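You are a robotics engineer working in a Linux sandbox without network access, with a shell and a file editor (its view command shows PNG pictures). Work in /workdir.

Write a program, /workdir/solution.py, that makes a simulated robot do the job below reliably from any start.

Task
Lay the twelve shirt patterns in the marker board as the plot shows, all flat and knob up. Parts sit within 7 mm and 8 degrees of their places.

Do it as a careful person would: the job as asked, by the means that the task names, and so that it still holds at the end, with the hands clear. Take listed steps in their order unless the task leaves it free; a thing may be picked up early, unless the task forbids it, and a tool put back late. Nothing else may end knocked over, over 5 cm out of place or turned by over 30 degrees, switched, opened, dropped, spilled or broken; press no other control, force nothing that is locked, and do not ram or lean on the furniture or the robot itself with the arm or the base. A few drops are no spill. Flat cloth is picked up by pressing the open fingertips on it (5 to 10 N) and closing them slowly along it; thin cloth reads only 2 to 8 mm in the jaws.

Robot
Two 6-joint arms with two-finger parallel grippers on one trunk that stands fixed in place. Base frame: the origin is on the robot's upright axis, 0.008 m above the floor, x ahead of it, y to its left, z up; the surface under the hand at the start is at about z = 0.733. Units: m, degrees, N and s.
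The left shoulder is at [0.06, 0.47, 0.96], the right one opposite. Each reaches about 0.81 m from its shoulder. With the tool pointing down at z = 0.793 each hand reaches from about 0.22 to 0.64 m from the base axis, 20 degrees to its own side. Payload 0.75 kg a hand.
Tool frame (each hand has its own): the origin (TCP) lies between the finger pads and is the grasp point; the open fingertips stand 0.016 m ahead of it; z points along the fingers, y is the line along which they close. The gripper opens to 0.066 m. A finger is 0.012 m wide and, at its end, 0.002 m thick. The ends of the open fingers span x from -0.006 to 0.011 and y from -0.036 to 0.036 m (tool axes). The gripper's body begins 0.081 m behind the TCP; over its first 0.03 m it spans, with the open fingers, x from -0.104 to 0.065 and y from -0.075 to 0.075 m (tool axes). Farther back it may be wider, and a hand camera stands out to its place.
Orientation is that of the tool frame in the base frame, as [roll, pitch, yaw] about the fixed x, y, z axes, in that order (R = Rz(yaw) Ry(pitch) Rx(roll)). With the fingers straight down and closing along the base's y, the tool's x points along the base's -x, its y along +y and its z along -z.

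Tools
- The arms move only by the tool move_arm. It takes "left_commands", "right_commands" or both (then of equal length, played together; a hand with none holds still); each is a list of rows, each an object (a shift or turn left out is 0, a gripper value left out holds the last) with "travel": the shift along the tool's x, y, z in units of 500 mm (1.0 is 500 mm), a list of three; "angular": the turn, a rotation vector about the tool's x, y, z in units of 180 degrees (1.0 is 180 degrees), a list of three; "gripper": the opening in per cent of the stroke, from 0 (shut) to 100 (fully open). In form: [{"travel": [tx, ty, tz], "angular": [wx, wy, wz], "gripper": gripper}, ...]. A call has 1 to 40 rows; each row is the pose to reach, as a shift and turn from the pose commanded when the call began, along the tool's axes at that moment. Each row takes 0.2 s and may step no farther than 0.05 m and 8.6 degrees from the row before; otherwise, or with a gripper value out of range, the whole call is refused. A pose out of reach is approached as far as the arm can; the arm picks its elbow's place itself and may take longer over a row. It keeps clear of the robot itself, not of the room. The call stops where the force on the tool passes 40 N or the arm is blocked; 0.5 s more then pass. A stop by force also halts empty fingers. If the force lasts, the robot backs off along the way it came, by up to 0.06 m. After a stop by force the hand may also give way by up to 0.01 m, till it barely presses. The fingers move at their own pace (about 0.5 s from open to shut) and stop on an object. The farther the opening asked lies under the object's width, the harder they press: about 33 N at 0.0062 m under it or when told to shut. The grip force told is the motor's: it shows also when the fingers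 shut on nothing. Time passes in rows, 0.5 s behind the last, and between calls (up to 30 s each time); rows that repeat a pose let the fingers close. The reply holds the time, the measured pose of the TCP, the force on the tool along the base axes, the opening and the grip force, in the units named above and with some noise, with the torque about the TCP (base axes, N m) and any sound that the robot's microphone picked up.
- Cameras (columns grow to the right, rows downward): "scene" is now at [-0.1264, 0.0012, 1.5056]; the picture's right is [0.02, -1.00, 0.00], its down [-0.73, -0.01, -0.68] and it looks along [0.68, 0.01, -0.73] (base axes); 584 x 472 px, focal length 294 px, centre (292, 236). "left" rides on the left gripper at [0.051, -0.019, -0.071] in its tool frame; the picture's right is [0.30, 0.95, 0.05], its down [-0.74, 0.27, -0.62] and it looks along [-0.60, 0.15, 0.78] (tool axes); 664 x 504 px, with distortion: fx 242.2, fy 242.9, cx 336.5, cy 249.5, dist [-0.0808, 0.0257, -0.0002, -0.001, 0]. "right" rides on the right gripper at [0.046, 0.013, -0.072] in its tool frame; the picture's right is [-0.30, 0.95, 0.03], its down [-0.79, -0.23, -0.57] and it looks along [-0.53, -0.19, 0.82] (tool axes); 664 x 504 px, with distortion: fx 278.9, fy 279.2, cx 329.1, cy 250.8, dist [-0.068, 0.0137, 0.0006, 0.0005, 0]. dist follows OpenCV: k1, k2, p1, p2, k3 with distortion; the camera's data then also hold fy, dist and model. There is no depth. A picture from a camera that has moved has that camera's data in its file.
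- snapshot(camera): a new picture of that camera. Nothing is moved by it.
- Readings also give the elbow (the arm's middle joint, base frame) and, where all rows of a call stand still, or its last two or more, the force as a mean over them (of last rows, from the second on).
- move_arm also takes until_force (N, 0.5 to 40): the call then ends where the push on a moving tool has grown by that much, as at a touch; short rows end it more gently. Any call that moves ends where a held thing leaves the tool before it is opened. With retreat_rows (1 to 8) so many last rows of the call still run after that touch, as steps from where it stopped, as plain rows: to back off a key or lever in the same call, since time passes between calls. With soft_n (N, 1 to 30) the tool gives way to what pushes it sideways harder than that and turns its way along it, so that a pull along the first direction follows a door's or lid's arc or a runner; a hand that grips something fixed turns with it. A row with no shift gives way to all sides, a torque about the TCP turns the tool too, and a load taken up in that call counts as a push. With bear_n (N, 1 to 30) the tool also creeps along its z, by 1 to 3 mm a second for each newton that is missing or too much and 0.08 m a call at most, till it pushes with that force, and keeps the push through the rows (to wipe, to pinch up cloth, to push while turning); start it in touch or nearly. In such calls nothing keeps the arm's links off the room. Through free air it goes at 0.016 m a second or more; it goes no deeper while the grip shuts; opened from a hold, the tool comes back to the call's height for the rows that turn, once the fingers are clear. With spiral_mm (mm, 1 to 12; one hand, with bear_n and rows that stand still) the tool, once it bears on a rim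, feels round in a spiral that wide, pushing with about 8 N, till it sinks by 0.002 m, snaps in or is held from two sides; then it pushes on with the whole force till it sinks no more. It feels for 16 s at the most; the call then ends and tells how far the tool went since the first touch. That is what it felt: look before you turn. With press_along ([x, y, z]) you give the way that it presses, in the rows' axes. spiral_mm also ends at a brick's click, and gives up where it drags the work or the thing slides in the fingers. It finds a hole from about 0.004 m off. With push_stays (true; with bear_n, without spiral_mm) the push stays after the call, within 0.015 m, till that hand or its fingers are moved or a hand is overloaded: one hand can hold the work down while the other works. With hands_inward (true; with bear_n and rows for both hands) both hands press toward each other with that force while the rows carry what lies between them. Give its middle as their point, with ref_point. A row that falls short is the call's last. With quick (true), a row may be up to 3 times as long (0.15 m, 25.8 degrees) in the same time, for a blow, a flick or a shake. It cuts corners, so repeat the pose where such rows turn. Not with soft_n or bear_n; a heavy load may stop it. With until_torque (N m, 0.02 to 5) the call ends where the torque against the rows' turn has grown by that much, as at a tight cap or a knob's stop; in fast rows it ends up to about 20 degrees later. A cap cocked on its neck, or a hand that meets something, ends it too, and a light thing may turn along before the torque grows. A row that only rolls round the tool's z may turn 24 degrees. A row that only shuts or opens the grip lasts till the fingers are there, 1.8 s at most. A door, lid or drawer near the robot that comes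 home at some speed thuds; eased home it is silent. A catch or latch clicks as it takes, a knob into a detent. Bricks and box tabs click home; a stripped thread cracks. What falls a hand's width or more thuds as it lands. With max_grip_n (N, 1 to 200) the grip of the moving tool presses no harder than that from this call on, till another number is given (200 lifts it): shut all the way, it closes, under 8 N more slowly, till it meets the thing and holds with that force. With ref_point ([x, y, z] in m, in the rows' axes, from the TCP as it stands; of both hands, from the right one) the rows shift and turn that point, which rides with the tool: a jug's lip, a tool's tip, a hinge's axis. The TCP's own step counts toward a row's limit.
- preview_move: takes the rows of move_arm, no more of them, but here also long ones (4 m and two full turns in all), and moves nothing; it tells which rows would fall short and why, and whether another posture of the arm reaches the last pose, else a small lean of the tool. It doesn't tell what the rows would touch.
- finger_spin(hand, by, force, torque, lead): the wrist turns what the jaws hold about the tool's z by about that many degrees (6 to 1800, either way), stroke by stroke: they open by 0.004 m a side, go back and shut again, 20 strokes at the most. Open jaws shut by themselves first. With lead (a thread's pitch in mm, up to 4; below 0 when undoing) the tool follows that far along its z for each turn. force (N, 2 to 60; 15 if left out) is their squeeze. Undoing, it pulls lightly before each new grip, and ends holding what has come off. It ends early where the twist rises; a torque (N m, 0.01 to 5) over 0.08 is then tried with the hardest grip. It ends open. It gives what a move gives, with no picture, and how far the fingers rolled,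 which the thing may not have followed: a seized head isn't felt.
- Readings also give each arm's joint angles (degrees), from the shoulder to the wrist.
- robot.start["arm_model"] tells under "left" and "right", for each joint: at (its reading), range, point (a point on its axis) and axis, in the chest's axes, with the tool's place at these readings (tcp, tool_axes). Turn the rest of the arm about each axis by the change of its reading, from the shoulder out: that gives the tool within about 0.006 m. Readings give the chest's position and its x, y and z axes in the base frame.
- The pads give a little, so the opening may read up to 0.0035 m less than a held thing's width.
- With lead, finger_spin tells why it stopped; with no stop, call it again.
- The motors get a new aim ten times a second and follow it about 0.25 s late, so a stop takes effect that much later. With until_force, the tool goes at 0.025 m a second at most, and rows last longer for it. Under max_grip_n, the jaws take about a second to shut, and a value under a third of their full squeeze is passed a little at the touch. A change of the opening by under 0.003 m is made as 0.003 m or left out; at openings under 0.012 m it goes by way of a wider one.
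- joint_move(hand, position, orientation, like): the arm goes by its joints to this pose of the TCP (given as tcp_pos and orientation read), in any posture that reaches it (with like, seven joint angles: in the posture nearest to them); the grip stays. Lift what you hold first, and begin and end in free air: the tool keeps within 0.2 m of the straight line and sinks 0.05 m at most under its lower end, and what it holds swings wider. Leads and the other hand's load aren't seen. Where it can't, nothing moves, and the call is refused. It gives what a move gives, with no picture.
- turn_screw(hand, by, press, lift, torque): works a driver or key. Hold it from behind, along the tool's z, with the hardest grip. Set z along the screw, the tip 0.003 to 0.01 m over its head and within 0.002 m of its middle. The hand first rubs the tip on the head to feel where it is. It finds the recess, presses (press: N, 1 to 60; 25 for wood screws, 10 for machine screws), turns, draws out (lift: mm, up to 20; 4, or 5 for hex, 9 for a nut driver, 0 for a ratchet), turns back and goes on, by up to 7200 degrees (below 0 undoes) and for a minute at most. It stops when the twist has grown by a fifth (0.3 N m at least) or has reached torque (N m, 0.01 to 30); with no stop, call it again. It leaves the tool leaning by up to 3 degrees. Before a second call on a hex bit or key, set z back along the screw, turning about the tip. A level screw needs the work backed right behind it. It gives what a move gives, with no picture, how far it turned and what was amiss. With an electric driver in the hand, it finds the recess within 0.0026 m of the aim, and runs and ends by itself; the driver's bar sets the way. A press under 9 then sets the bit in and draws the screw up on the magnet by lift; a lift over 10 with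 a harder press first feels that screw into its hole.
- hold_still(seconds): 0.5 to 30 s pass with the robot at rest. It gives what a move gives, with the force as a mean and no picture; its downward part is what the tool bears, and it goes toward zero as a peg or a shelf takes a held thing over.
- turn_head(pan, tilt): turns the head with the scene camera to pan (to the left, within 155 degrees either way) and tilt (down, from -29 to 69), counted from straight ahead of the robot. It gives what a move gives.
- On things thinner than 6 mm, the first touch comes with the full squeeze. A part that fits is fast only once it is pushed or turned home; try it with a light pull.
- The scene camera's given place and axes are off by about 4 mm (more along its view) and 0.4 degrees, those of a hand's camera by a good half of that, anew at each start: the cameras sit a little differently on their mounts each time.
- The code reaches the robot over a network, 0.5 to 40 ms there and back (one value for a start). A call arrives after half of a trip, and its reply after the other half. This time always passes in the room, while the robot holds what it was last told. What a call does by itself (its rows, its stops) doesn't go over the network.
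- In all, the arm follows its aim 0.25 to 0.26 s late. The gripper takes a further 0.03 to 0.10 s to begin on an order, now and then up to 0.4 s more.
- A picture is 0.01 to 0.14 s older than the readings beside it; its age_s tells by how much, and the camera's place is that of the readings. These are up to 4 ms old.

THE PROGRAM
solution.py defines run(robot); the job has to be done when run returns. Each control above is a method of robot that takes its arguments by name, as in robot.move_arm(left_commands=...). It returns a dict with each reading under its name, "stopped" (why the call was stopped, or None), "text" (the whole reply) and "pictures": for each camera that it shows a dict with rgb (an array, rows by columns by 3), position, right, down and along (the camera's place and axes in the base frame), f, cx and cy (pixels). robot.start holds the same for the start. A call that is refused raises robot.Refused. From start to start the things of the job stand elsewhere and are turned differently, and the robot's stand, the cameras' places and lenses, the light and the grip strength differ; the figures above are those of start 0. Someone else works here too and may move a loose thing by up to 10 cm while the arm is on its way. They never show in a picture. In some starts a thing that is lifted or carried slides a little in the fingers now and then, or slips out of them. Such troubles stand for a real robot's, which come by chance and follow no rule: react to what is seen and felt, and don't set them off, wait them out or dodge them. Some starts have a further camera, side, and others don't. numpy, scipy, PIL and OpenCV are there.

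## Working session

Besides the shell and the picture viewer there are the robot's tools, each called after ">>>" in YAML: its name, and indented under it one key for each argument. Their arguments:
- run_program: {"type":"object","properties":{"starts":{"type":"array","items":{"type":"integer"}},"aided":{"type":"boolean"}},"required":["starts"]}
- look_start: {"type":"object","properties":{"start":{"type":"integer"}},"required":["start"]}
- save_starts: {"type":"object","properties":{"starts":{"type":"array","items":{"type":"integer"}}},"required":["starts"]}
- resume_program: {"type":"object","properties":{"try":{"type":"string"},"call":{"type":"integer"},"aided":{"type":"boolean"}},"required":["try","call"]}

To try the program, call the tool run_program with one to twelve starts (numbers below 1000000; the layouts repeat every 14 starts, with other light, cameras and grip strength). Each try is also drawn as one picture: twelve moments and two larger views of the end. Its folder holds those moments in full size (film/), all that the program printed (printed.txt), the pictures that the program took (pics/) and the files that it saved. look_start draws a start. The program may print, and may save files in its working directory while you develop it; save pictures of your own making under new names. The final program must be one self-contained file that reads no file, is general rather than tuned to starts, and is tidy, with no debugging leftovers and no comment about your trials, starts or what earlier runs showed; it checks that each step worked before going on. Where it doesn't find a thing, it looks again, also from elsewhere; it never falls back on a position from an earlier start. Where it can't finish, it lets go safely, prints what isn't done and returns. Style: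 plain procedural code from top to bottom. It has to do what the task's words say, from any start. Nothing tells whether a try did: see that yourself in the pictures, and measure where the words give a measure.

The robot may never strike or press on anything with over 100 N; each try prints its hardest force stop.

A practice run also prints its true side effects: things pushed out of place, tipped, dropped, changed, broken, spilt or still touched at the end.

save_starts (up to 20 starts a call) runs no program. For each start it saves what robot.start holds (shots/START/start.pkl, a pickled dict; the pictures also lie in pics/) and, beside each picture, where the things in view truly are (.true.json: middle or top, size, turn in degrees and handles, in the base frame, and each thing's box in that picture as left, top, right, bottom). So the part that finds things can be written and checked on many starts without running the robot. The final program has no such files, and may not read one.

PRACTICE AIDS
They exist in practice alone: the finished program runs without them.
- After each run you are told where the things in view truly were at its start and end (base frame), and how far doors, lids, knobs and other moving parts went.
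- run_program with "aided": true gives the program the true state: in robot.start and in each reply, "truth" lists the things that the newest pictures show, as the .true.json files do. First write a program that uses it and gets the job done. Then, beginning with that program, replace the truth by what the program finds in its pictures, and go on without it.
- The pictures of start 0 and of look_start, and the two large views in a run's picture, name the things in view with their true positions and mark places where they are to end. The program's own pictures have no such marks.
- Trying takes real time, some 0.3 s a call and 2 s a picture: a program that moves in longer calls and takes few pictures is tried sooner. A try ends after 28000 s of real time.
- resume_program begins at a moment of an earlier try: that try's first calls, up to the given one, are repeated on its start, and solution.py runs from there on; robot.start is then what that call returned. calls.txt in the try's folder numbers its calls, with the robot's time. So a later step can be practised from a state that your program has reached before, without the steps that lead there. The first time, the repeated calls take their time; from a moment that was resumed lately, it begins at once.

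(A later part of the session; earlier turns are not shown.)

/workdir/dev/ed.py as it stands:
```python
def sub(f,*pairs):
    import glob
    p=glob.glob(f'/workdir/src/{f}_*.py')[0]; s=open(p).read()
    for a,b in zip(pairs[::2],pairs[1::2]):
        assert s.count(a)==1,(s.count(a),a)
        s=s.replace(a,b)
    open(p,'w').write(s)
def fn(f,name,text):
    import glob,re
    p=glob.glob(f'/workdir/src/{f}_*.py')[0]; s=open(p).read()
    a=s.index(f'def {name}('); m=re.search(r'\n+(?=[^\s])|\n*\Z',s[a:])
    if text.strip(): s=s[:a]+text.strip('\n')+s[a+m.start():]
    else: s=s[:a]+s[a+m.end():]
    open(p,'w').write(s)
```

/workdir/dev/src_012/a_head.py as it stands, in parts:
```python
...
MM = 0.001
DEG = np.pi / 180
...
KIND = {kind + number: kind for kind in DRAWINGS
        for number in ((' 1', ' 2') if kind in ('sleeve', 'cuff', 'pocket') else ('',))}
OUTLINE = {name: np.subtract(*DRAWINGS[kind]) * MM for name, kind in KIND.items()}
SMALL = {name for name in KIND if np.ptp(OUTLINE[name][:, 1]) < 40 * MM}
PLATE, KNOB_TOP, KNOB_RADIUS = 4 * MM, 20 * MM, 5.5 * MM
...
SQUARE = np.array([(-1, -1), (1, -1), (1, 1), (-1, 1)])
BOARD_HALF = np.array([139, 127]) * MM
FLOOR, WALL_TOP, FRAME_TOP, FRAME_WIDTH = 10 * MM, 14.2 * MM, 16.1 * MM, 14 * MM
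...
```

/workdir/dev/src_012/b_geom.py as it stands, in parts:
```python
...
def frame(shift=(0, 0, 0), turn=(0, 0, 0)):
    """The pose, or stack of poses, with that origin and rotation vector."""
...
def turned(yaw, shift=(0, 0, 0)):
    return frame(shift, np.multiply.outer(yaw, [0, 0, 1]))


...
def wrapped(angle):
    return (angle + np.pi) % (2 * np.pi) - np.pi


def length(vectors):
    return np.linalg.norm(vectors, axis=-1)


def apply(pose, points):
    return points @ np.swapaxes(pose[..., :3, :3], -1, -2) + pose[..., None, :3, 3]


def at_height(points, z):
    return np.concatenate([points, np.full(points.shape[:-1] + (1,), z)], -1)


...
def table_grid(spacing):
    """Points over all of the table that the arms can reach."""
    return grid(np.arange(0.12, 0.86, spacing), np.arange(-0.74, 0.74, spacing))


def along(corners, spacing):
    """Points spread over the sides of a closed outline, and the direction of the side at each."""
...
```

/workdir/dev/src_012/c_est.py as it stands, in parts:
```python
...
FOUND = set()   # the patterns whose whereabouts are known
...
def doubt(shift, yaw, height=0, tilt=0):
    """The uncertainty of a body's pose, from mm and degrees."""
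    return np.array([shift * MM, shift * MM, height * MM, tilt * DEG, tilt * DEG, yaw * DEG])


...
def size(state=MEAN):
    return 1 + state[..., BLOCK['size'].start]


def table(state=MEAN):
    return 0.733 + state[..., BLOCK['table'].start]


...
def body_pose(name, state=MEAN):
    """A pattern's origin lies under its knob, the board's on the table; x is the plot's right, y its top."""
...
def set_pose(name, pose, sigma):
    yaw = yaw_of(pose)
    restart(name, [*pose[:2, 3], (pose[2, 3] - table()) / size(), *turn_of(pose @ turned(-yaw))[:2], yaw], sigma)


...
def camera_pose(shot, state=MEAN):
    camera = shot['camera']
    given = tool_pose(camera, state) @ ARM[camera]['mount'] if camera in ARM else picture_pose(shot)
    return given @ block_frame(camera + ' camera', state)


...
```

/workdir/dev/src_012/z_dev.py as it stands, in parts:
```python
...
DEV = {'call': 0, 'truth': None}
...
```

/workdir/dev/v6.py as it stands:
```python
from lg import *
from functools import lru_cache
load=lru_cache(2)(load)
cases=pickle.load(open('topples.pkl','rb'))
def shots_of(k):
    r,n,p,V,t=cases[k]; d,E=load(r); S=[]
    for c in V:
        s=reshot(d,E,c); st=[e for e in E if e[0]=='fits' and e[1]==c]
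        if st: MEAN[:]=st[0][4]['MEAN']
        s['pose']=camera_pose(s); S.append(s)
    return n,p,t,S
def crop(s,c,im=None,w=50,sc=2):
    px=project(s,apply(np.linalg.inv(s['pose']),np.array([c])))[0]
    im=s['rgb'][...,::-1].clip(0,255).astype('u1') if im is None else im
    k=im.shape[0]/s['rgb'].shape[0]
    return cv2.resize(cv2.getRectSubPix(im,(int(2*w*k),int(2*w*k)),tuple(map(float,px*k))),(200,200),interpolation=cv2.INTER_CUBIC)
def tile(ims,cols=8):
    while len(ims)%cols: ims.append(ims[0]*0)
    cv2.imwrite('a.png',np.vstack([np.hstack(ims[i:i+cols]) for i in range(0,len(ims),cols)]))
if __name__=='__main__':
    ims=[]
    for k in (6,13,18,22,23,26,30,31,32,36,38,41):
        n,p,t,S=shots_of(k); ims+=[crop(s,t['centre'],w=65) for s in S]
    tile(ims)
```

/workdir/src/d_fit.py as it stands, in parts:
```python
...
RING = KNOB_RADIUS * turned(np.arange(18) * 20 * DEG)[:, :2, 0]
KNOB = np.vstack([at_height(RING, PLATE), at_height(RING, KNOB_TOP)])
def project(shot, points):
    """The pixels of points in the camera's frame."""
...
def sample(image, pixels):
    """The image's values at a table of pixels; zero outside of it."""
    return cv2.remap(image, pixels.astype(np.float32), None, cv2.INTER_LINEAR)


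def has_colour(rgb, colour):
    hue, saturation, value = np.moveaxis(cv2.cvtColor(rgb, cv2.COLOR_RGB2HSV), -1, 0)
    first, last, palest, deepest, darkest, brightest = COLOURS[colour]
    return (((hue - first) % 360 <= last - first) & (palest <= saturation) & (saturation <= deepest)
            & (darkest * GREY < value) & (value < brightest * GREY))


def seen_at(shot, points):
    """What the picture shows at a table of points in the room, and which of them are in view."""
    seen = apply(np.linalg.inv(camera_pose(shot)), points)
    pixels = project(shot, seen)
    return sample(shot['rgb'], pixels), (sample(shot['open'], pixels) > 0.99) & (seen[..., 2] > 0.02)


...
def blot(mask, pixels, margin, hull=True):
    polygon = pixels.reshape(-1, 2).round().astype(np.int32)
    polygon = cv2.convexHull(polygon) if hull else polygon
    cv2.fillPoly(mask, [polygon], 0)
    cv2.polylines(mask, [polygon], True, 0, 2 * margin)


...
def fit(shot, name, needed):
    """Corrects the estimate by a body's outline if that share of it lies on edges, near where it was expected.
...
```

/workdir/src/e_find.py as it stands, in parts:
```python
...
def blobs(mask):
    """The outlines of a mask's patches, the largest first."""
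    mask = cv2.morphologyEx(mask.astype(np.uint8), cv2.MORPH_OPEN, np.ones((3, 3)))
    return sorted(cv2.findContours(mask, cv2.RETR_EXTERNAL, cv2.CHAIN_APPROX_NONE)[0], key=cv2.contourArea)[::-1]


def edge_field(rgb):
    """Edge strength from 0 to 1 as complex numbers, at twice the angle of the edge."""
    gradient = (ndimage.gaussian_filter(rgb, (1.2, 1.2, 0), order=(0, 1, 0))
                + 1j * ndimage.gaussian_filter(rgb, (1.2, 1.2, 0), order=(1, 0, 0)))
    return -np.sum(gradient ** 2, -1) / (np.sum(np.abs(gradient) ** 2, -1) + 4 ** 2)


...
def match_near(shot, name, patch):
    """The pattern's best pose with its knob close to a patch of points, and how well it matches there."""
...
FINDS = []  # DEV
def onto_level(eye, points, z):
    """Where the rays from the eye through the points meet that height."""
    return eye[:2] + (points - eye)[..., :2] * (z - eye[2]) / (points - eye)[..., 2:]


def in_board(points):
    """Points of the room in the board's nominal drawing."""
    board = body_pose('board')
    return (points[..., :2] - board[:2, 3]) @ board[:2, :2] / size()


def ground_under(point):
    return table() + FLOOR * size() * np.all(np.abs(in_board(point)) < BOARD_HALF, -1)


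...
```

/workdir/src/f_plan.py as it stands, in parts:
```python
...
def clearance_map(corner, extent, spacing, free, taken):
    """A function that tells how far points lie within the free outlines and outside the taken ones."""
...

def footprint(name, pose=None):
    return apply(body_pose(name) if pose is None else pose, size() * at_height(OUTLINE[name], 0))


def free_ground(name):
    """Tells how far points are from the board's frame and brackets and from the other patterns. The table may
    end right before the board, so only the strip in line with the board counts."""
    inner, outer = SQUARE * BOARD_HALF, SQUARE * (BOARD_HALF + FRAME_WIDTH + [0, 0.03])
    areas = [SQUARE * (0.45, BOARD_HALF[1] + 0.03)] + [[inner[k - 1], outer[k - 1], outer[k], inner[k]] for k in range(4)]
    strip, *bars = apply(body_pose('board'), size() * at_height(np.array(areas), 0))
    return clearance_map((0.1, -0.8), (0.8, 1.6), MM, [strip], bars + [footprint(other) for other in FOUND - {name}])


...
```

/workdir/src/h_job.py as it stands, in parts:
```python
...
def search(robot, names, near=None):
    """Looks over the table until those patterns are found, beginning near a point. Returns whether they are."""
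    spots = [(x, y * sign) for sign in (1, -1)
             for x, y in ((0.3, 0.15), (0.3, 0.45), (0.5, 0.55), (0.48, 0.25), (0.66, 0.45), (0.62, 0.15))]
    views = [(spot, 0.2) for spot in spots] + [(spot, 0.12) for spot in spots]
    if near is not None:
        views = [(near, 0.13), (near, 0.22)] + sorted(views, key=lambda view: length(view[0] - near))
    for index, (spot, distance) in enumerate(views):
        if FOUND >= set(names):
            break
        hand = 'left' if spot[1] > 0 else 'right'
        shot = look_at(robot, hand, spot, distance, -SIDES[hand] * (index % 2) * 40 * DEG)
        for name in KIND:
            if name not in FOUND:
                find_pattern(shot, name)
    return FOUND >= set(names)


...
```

View /workdir/dev/a.png

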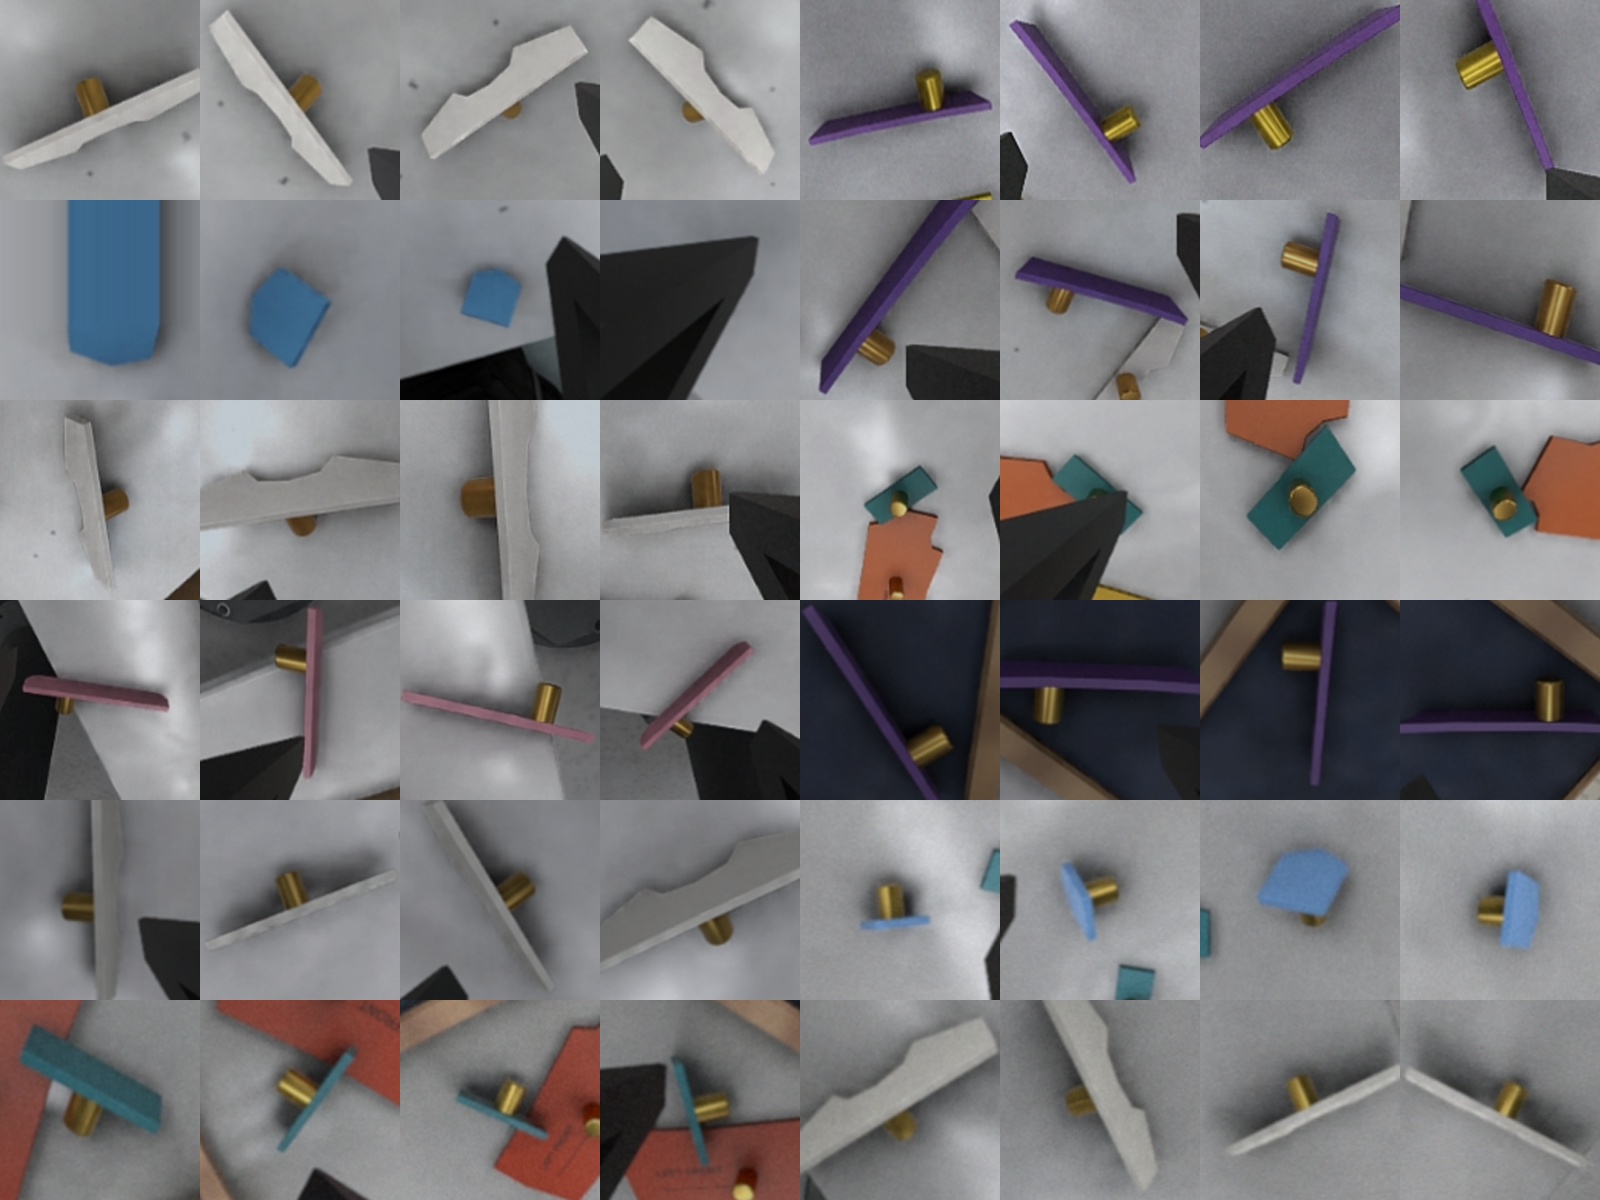

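```bash
cd /workdir/dev && python3 - <<'E'
from ed import *
fn('e','find_pattern','''
def patches(shot, name):
    """The outlines in the room of what may be the pattern: by its colour, or by its knob's if it is as white as
    the table."""
    points, level, eye = table_grid(2 * MM), table() + PLATE, camera_pose(shot)[:3, 3]
    if 'plan' not in shot:
        shot['plan'] = seen_at(shot, at_height(points, level))
    rgb, in_view = shot['plan']
    by_knob = name == 'yoke'
    mask = has_colour(rgb, 'brass' if by_knob else KIND[name]) & in_view
    mask = (mask & (length(points - eye[:2]) < 1.7 * (eye[2] - level)) & on_table(points)).astype(np.uint8)
    known = [footprint(other) + [0, 0, PLATE] for other in FOUND - {name} if by_knob or KIND[other] == KIND[name]]
    for rim in known + list(frame_bars(0, FRAME_TOP) if by_knob else []):
        blot(mask, (onto_level(eye, rim, level) - points[0, 0]) / (2 * MM), 1, hull=False)
    area = 180 if by_knob else cv2.contourArea(np.float32(OUTLINE[name] / MM))
    return [at_height(points[0, 0] + 2 * MM * blob[:, 0], level)
            for blob in blobs(mask) if (0.08 if by_knob else 0.15) < 4 * cv2.contourArea(blob) / area < 2.5]


def find_pattern(shot, name):
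    """Seeks a pattern that lies flat anywhere in the picture."""
    matches = [match_near(shot, name, patch) for patch in patches(shot, name)]
    score, pose = max(matches, key=lambda match: match[0], default=(0, None))
    FINDS.append((name, score, pose))  # DEV
    FOUND.discard(name)
    if score > 0.55:
        set_pose(name, pose, doubt(3, 5))
        if fit(shot, name, 0.72) != 0:
            FOUND.add(name)
    return name in FOUND


def clues(shot, name):
    """Layers of a picture that speak for the pattern: its plate's colour, brass, and the edge field's two parts."""
    rgb, field = shot['rgb'], edge_field(shot['rgb'])
    plate = has_colour(rgb, KIND[name])
    if name == 'yoke':  # it stands out only from its own shadow
        plate &= cv2.blur(rgb[..., 2], (3, 3)) > 1.02 * cv2.blur(rgb[..., 2], (35, 35))
    return np.float32(np.dstack([plate, has_colour(rgb, 'brass'), field.real, field.imag]) * shot['open'][..., None])


def likeness(shot, name, poses):
    """For each pose of the pattern, how well its plate, knob and outline agree with the picture's clues."""
    views = shot['from room'] @ poses
    eyes = np.linalg.inv(views)[:, None, :3, 3]
    rim, ways = along(at_height(OUTLINE[name], 0), np.ptp(OUTLINE[name], axis=0).sum() / 16)
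    upper = (np.sum((eyes - rim) * np.cross(ways, [0, 0, 1]), -1) > 0) != (eyes[..., 2] > 0)
    contour = rim + upper[..., None] * [0, 0, PLATE]
    parts = (rim + np.cross([0, 0, 1.5 * MM], ways) + [0, 0, PLATE / 2], 0.6 * KNOB[::3] + [0, 0, 0.3 * KNOB_TOP],
             contour, contour + MM * ways)
    plate, knob, outline, ahead = (project(shot, apply(views, size() * part)) for part in parts)
    edges = sample(shot['clues'], outline)[..., 2:] @ [1, 1j] * np.exp(-2j * np.angle((ahead - outline) @ [1, 1j]))
    return np.stack([sample(shot['clues'], plate)[..., 0].mean(1), sample(shot['clues'], knob)[..., 1].mean(1),
                     edges.real.mean(1)], -1)


def match_anyhow(shots, name, point):
    """The pose near a point that agrees best with several pictures, however the pattern lies, and its likeness.
    Many guesses climb by ever smaller random steps, and the worst drop out."""
    def score(poses):
        return sum(likeness(shot, name, poses) for shot in shots) @ [1, 0.7, 1]

    random = np.random.default_rng(0)
    spots = random.uniform([*point - 0.05, table()], [*point + 0.05, table() + 0.04], (30000, 3))
    votes = sum(sample(shot['clues'], project(shot, apply(shot['from room'], spots))[None])[0] for shot in shots)
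    spots = spots[np.argsort(-votes[:, int(name == 'yoke')] + 10 * length(spots[:, :2] - point))[:100]]
    tilts = random.uniform(-1, 1, 6000) * (np.pi if name in SMALL else 0.4)
    axes = turned(random.normal(0, 0.15 if name == 'yoke' else 1, 6000))[:, :3, 0]
    poses = (turned(random.uniform(-np.pi, np.pi, 6000), spots.repeat(60, 0)) @ frame(turn=tilts[:, None] * axes)
             @ frame((0, 0, -12 * MM if name == 'yoke' else -2 * MM)))
    scores = score(poses)
    for count, stride in zip(np.geomspace(200, 3, 36).astype(int), np.geomspace(4 * MM, 0.15 * MM, 36)):
        steps = random.normal(0, stride, (count, 16, 6)) * np.linspace(0, 1.3, 16)[:, None]
        arms = np.abs(OUTLINE[name]).max(0)[[1, 0, 0]]
        tries = poses[np.argsort(-scores)[:count], None] @ frame(steps[..., :3], 1.5 * steps[..., 3:] / arms)
        scores = score(tries.reshape(-1, 4, 4)).reshape(count, -1)
        poses, scores = tries[np.arange(count), scores.argmax(1)], scores.max(1)
    best = poses[[scores.argmax()]]
    return best[0], np.mean([likeness(shot, name, best)[0] for shot in shots], 0)
''')
sub('e','''def ground_under(point):''','''def on_table(points):
    """The board is screwed on halfway along the table."""
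    x, y = np.moveaxis(size() * in_board(points), -1, 0)
    return (np.abs(x) < 0.62) & (-0.25 < y) & (y < 0.45)


def frame_bars(overhang, z):
    """The outlines in the room of the four bars of the board's frame, the near and the far one that much wider."""
    inner, outer = SQUARE * BOARD_HALF, SQUARE * (BOARD_HALF + FRAME_WIDTH + [0, overhang])
    bars = np.array([[inner[k - 1], outer[k - 1], outer[k], inner[k]] for k in range(4)])
    return apply(body_pose('board'), size() * at_height(bars, z))


def footprint(name, pose=None):
    return apply(body_pose(name) if pose is None else pose, size() * at_height(OUTLINE[name], 0))


def ground_under(point):''')
fn('f','footprint','')
fn('f','free_ground','''
def free_ground(name):
    """Tells how far points are from the board's frame and brackets and from the other patterns. The table
    ends soon before the board, so only the strip in line with the board counts."""
    strip = apply(body_pose('board'), size() * at_height(SQUARE * (0.45, BOARD_HALF[1] + 0.03), 0))
    taken = [*frame_bars(0.03, 0), *(footprint(other) for other in FOUND - {name})]
    return clearance_map((0.1, -0.8), (0.8, 1.6), MM, [strip], taken)
''')
E
cat > v7.py <<'E'
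from v6 import *
def draw(s,n,P,c,w):
    im=cv2.resize(s['rgb'][...,::-1].clip(0,255).astype('u1'),None,fx=2,fy=2,interpolation=cv2.INTER_CUBIC)
    for pts,col in (at_height(OUTLINE[n],0),(0,0,255)),(at_height(OUTLINE[n],PLATE),(0,255,0)),(at_height(RING,KNOB_TOP),(0,255,255)):
        px=project(s,apply(s['from room']@P,size()*pts)); cv2.polylines(im,[((px+.5)*32-8).astype('i4')],True,col,1,16,4)
    return crop(s,c,im,w)
ims=[]
for k in (map(int,sys.argv[1:]) if sys.argv[1:] else range(len(cases))):
    n,p,t,S=shots_of(k); c=np.array(t['centre'])
    if length(c[:2]-p)>.1: continue
    t0=time.time()
    for s in S: s.update({'from room':np.linalg.inv(s['pose']),'clues':clues(s,n)})
    P,l=match_anyhow(S,n,c[:2]+[.01,-.01]); o=OUTLINE[n]; m=apply(P,size()*np.array([[*(o.min(0)+o.max(0))/2,.01]]))[0]
    vis=sum(sample(s['open'],project(s,apply(s['from room'],footprint(n,P)))[None]).mean() for s in S)/4
    print(k,n,'tilt %d/%.0f'%(t['tilt'],np.arccos(P[2,2])/DEG),'dyaw %.0f'%(wrapped(np.arctan2(P[1,0],P[0,0])-t['yaw']*DEG)/DEG),((m-c)/MM).round(),l,'vis %.2f %.1fs'%(vis,time.time()-t0))
    if sys.argv[1:]: ims+=[draw(s,n,P,c,75 if n in SMALL else 150) for s in S]
if ims: tile(ims)
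E
python3 v7.py
```

```text
0 cuff 1 tilt 0/2 dyaw -180 [ 2. -1.  1.] [ 0.9   0.91  0.88] vis 1.00 1.3s
1 pocket 1 tilt 0/3 dyaw -1 [ 0. -1.  3.] [ 0.96  0.97  0.88] vis 1.00 1.2s
2 pocket 2 tilt 0/107 dyaw -7 [18.  3. -8.] [ 0.81  0.99  0.26] vis 0.90 1.2s
3 cuff 2 tilt 0/5 dyaw 180 [ 0. -2.  1.] [ 0.93  0.96  0.88] vis 1.00 1.3s
4 collar stand tilt 0/3 dyaw 0 [ 1.  0.  1.] [ 0.82  0.89  0.63] vis 0.88 1.3s
5 collar tilt 0/6 dyaw -0 [-3. -1.  1.] [ 0.92  0.95  0.84] vis 1.00 1.2s
6 yoke tilt 125/120 dyaw -0 [-3. -1.  2.] [ 1.    0.67  0.95] vis 1.00 1.4s
7 sleeve 1 tilt 14/14 dyaw -0 [-2. -1.  1.] [ 0.97  0.82  0.86] vis 0.93 1.3s
8 right front tilt 4/6 dyaw -1 [-3. -0.  1.] [ 0.95  0.87  0.88] vis 0.94 1.3s
9 cuff 2 tilt 0/5 dyaw -0 [-1. -2.  2.] [ 0.92  0.96  0.87] vis 1.00 1.3s
12 collar stand tilt 0/5 dyaw 1 [-1. -1.  1.] [ 0.92  1.    0.73] vis 1.00 1.2s
13 collar tilt 96/95 dyaw 1 [-2.  1.  0.] [ 0.91  1.    0.73] vis 0.92 1.3s
14 yoke tilt 0/8 dyaw -0 [-3.  2.  2.] [ 0.93  1.    0.9 ] vis 1.00 1.3s
15 right front tilt 0/1 dyaw -0 [-2.  1. -1.] [ 0.96  1.    0.92] vis 0.92 1.3s
16 sleeve 1 tilt 18/20 dyaw -0 [-3.  1.  1.] [ 0.98  0.81  0.84] vis 0.95 1.2s
18 pocket 2 tilt 120/63 dyaw -175 [ -1. -16.   9.] [ 0.62  0.    0.53] vis 0.65 1.2s
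20 cuff 1 tilt 0/2 dyaw 180 [ 2. -1.  2.] [ 0.93  0.96  0.9 ] vis 1.00 1.3s
21 collar stand tilt 0/5 dyaw -1 [ 1. -1.  2.] [ 0.89  0.98  0.72] vis 0.88 1.3s
22 collar tilt 96/96 dyaw 0 [-2. -1.  1.] [ 1.    0.85  0.86] vis 1.00 1.3s
23 yoke tilt 125/114 dyaw -1 [ 0. -3. -1.] [ 0.49  0.86  0.45] vis 0.83 1.4s
24 right front tilt 0/3 dyaw -1 [ 2. -1.  0.] [ 0.97  0.84  0.88] vis 0.90 1.3s
25 sleeve 1 tilt 6/5 dyaw -1 [-1. -2. -0.] [ 0.97  0.84  0.82] vis 0.93 1.3s
26 cuff 1 tilt 13/10 dyaw 1 [-1. -1.  1.] [ 0.83  0.7   0.74] vis 0.94 1.3s
27 pocket 2 tilt 0/5 dyaw -1 [-2. -0.  3.] [ 0.92  0.93  0.83] vis 1.00 1.2s
28 pocket 1 tilt 0/5 dyaw -1 [-2. -0.  2.] [ 0.93  0.95  0.84] vis 1.00 1.2s
30 collar stand tilt 95/87 dyaw 179 [  8.  12.   1.] [ 0.99  0.    0.8 ] vis 0.99 1.3s
31 collar tilt 96/105 dyaw -1 [-3.  1.  1.] [ 0.88  0.92  0.67] vis 1.00 1.3s
32 yoke tilt 125/122 dyaw -0 [-4.  2.  1.] [ 0.57  0.89  0.61] vis 1.00 1.4s
33 sleeve 1 tilt 16/17 dyaw 0 [-4.  0.  0.] [ 0.94  0.75  0.83] vis 0.82 1.3s
34 right front tilt 10/12 dyaw -0 [-2. -0.  1.] [ 0.91  0.87  0.83] vis 0.94 1.2s
35 cuff 2 tilt 0/3 dyaw -179 [-4.  1.  2.] [ 0.9   0.98  0.86] vis 1.00 1.3s
36 pocket 1 tilt 120/117 dyaw 1 [-4.  1.  4.] [ 1.    0.64  0.77] vis 1.00 1.2s
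37 pocket 2 tilt 0/6 dyaw 0 [-4.  2.  5.] [ 0.91  1.    0.73] vis 0.98 1.2s
38 cuff 1 tilt 114/113 dyaw 0 [-4.  2.  1.] [ 0.81  0.92  0.7 ] vis 0.95 1.3s
39 collar stand tilt 0/8 dyaw -0 [ 3.  5.  3.] [ 0.58  0.63  0.5 ] vis 0.75 1.3s
40 collar tilt 0/4 dyaw 0 [-2.  2.  3.] [ 0.79  0.61  0.73] vis 0.88 1.3s
41 yoke tilt 125/123 dyaw 1 [-5. -0.  4.] [ 1.    0.83  0.91] vis 1.00 1.4s
42 right front tilt 0/0 dyaw 0 [-2.  2.  0.] [ 0.92  1.    0.85] vis 0.88 1.3s
43 sleeve 1 tilt 19/22 dyaw 1 [-2.  1.  1.] [ 0.97  0.73  0.86] vis 0.95 1.2s
44 cuff 1 tilt 0/6 dyaw 0 [ 5. -4.  1.] [ 0.68  0.93  0.68] vis 0.62 1.3s
45 pocket 2 tilt 0/3 dyaw -3 [ 5. -5.  1.] [ 0.57  0.73  0.49] vis 0.66 1.2s
46 pocket 1 tilt 0/6 dyaw -2 [ 6. -5.  1.] [ 0.89  0.93  0.81] vis 0.95 1.2s
47 cuff 2 tilt 0/0 dyaw 179 [ 5. -6.  0.] [ 0.89  0.96  0.87] vis 0.94 1.2s
48 collar stand tilt 0/6 dyaw -1 [-3. -4.  1.] [ 0.94  0.91  0.73] vis 1.00 1.3s
49 collar tilt 0/6 dyaw -1 [-3. -4. -1.] [ 0.72  0.75  0.69] vis 0.83 1.3s
50 yoke tilt 0/10 dyaw -1 [ 5. -4.  1.] [ 0.75  0.93  0.66] vis 0.86 1.3s
51 sleeve 1 tilt 14/16 dyaw -1 [ 0. -6.  1.] [ 0.98  0.88  0.87] vis 0.95 1.2s
52 right front tilt 8/8 dyaw -0 [ 1. -6.  1.] [ 0.96  0.78  0.92] vis 0.92 1.3s
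```

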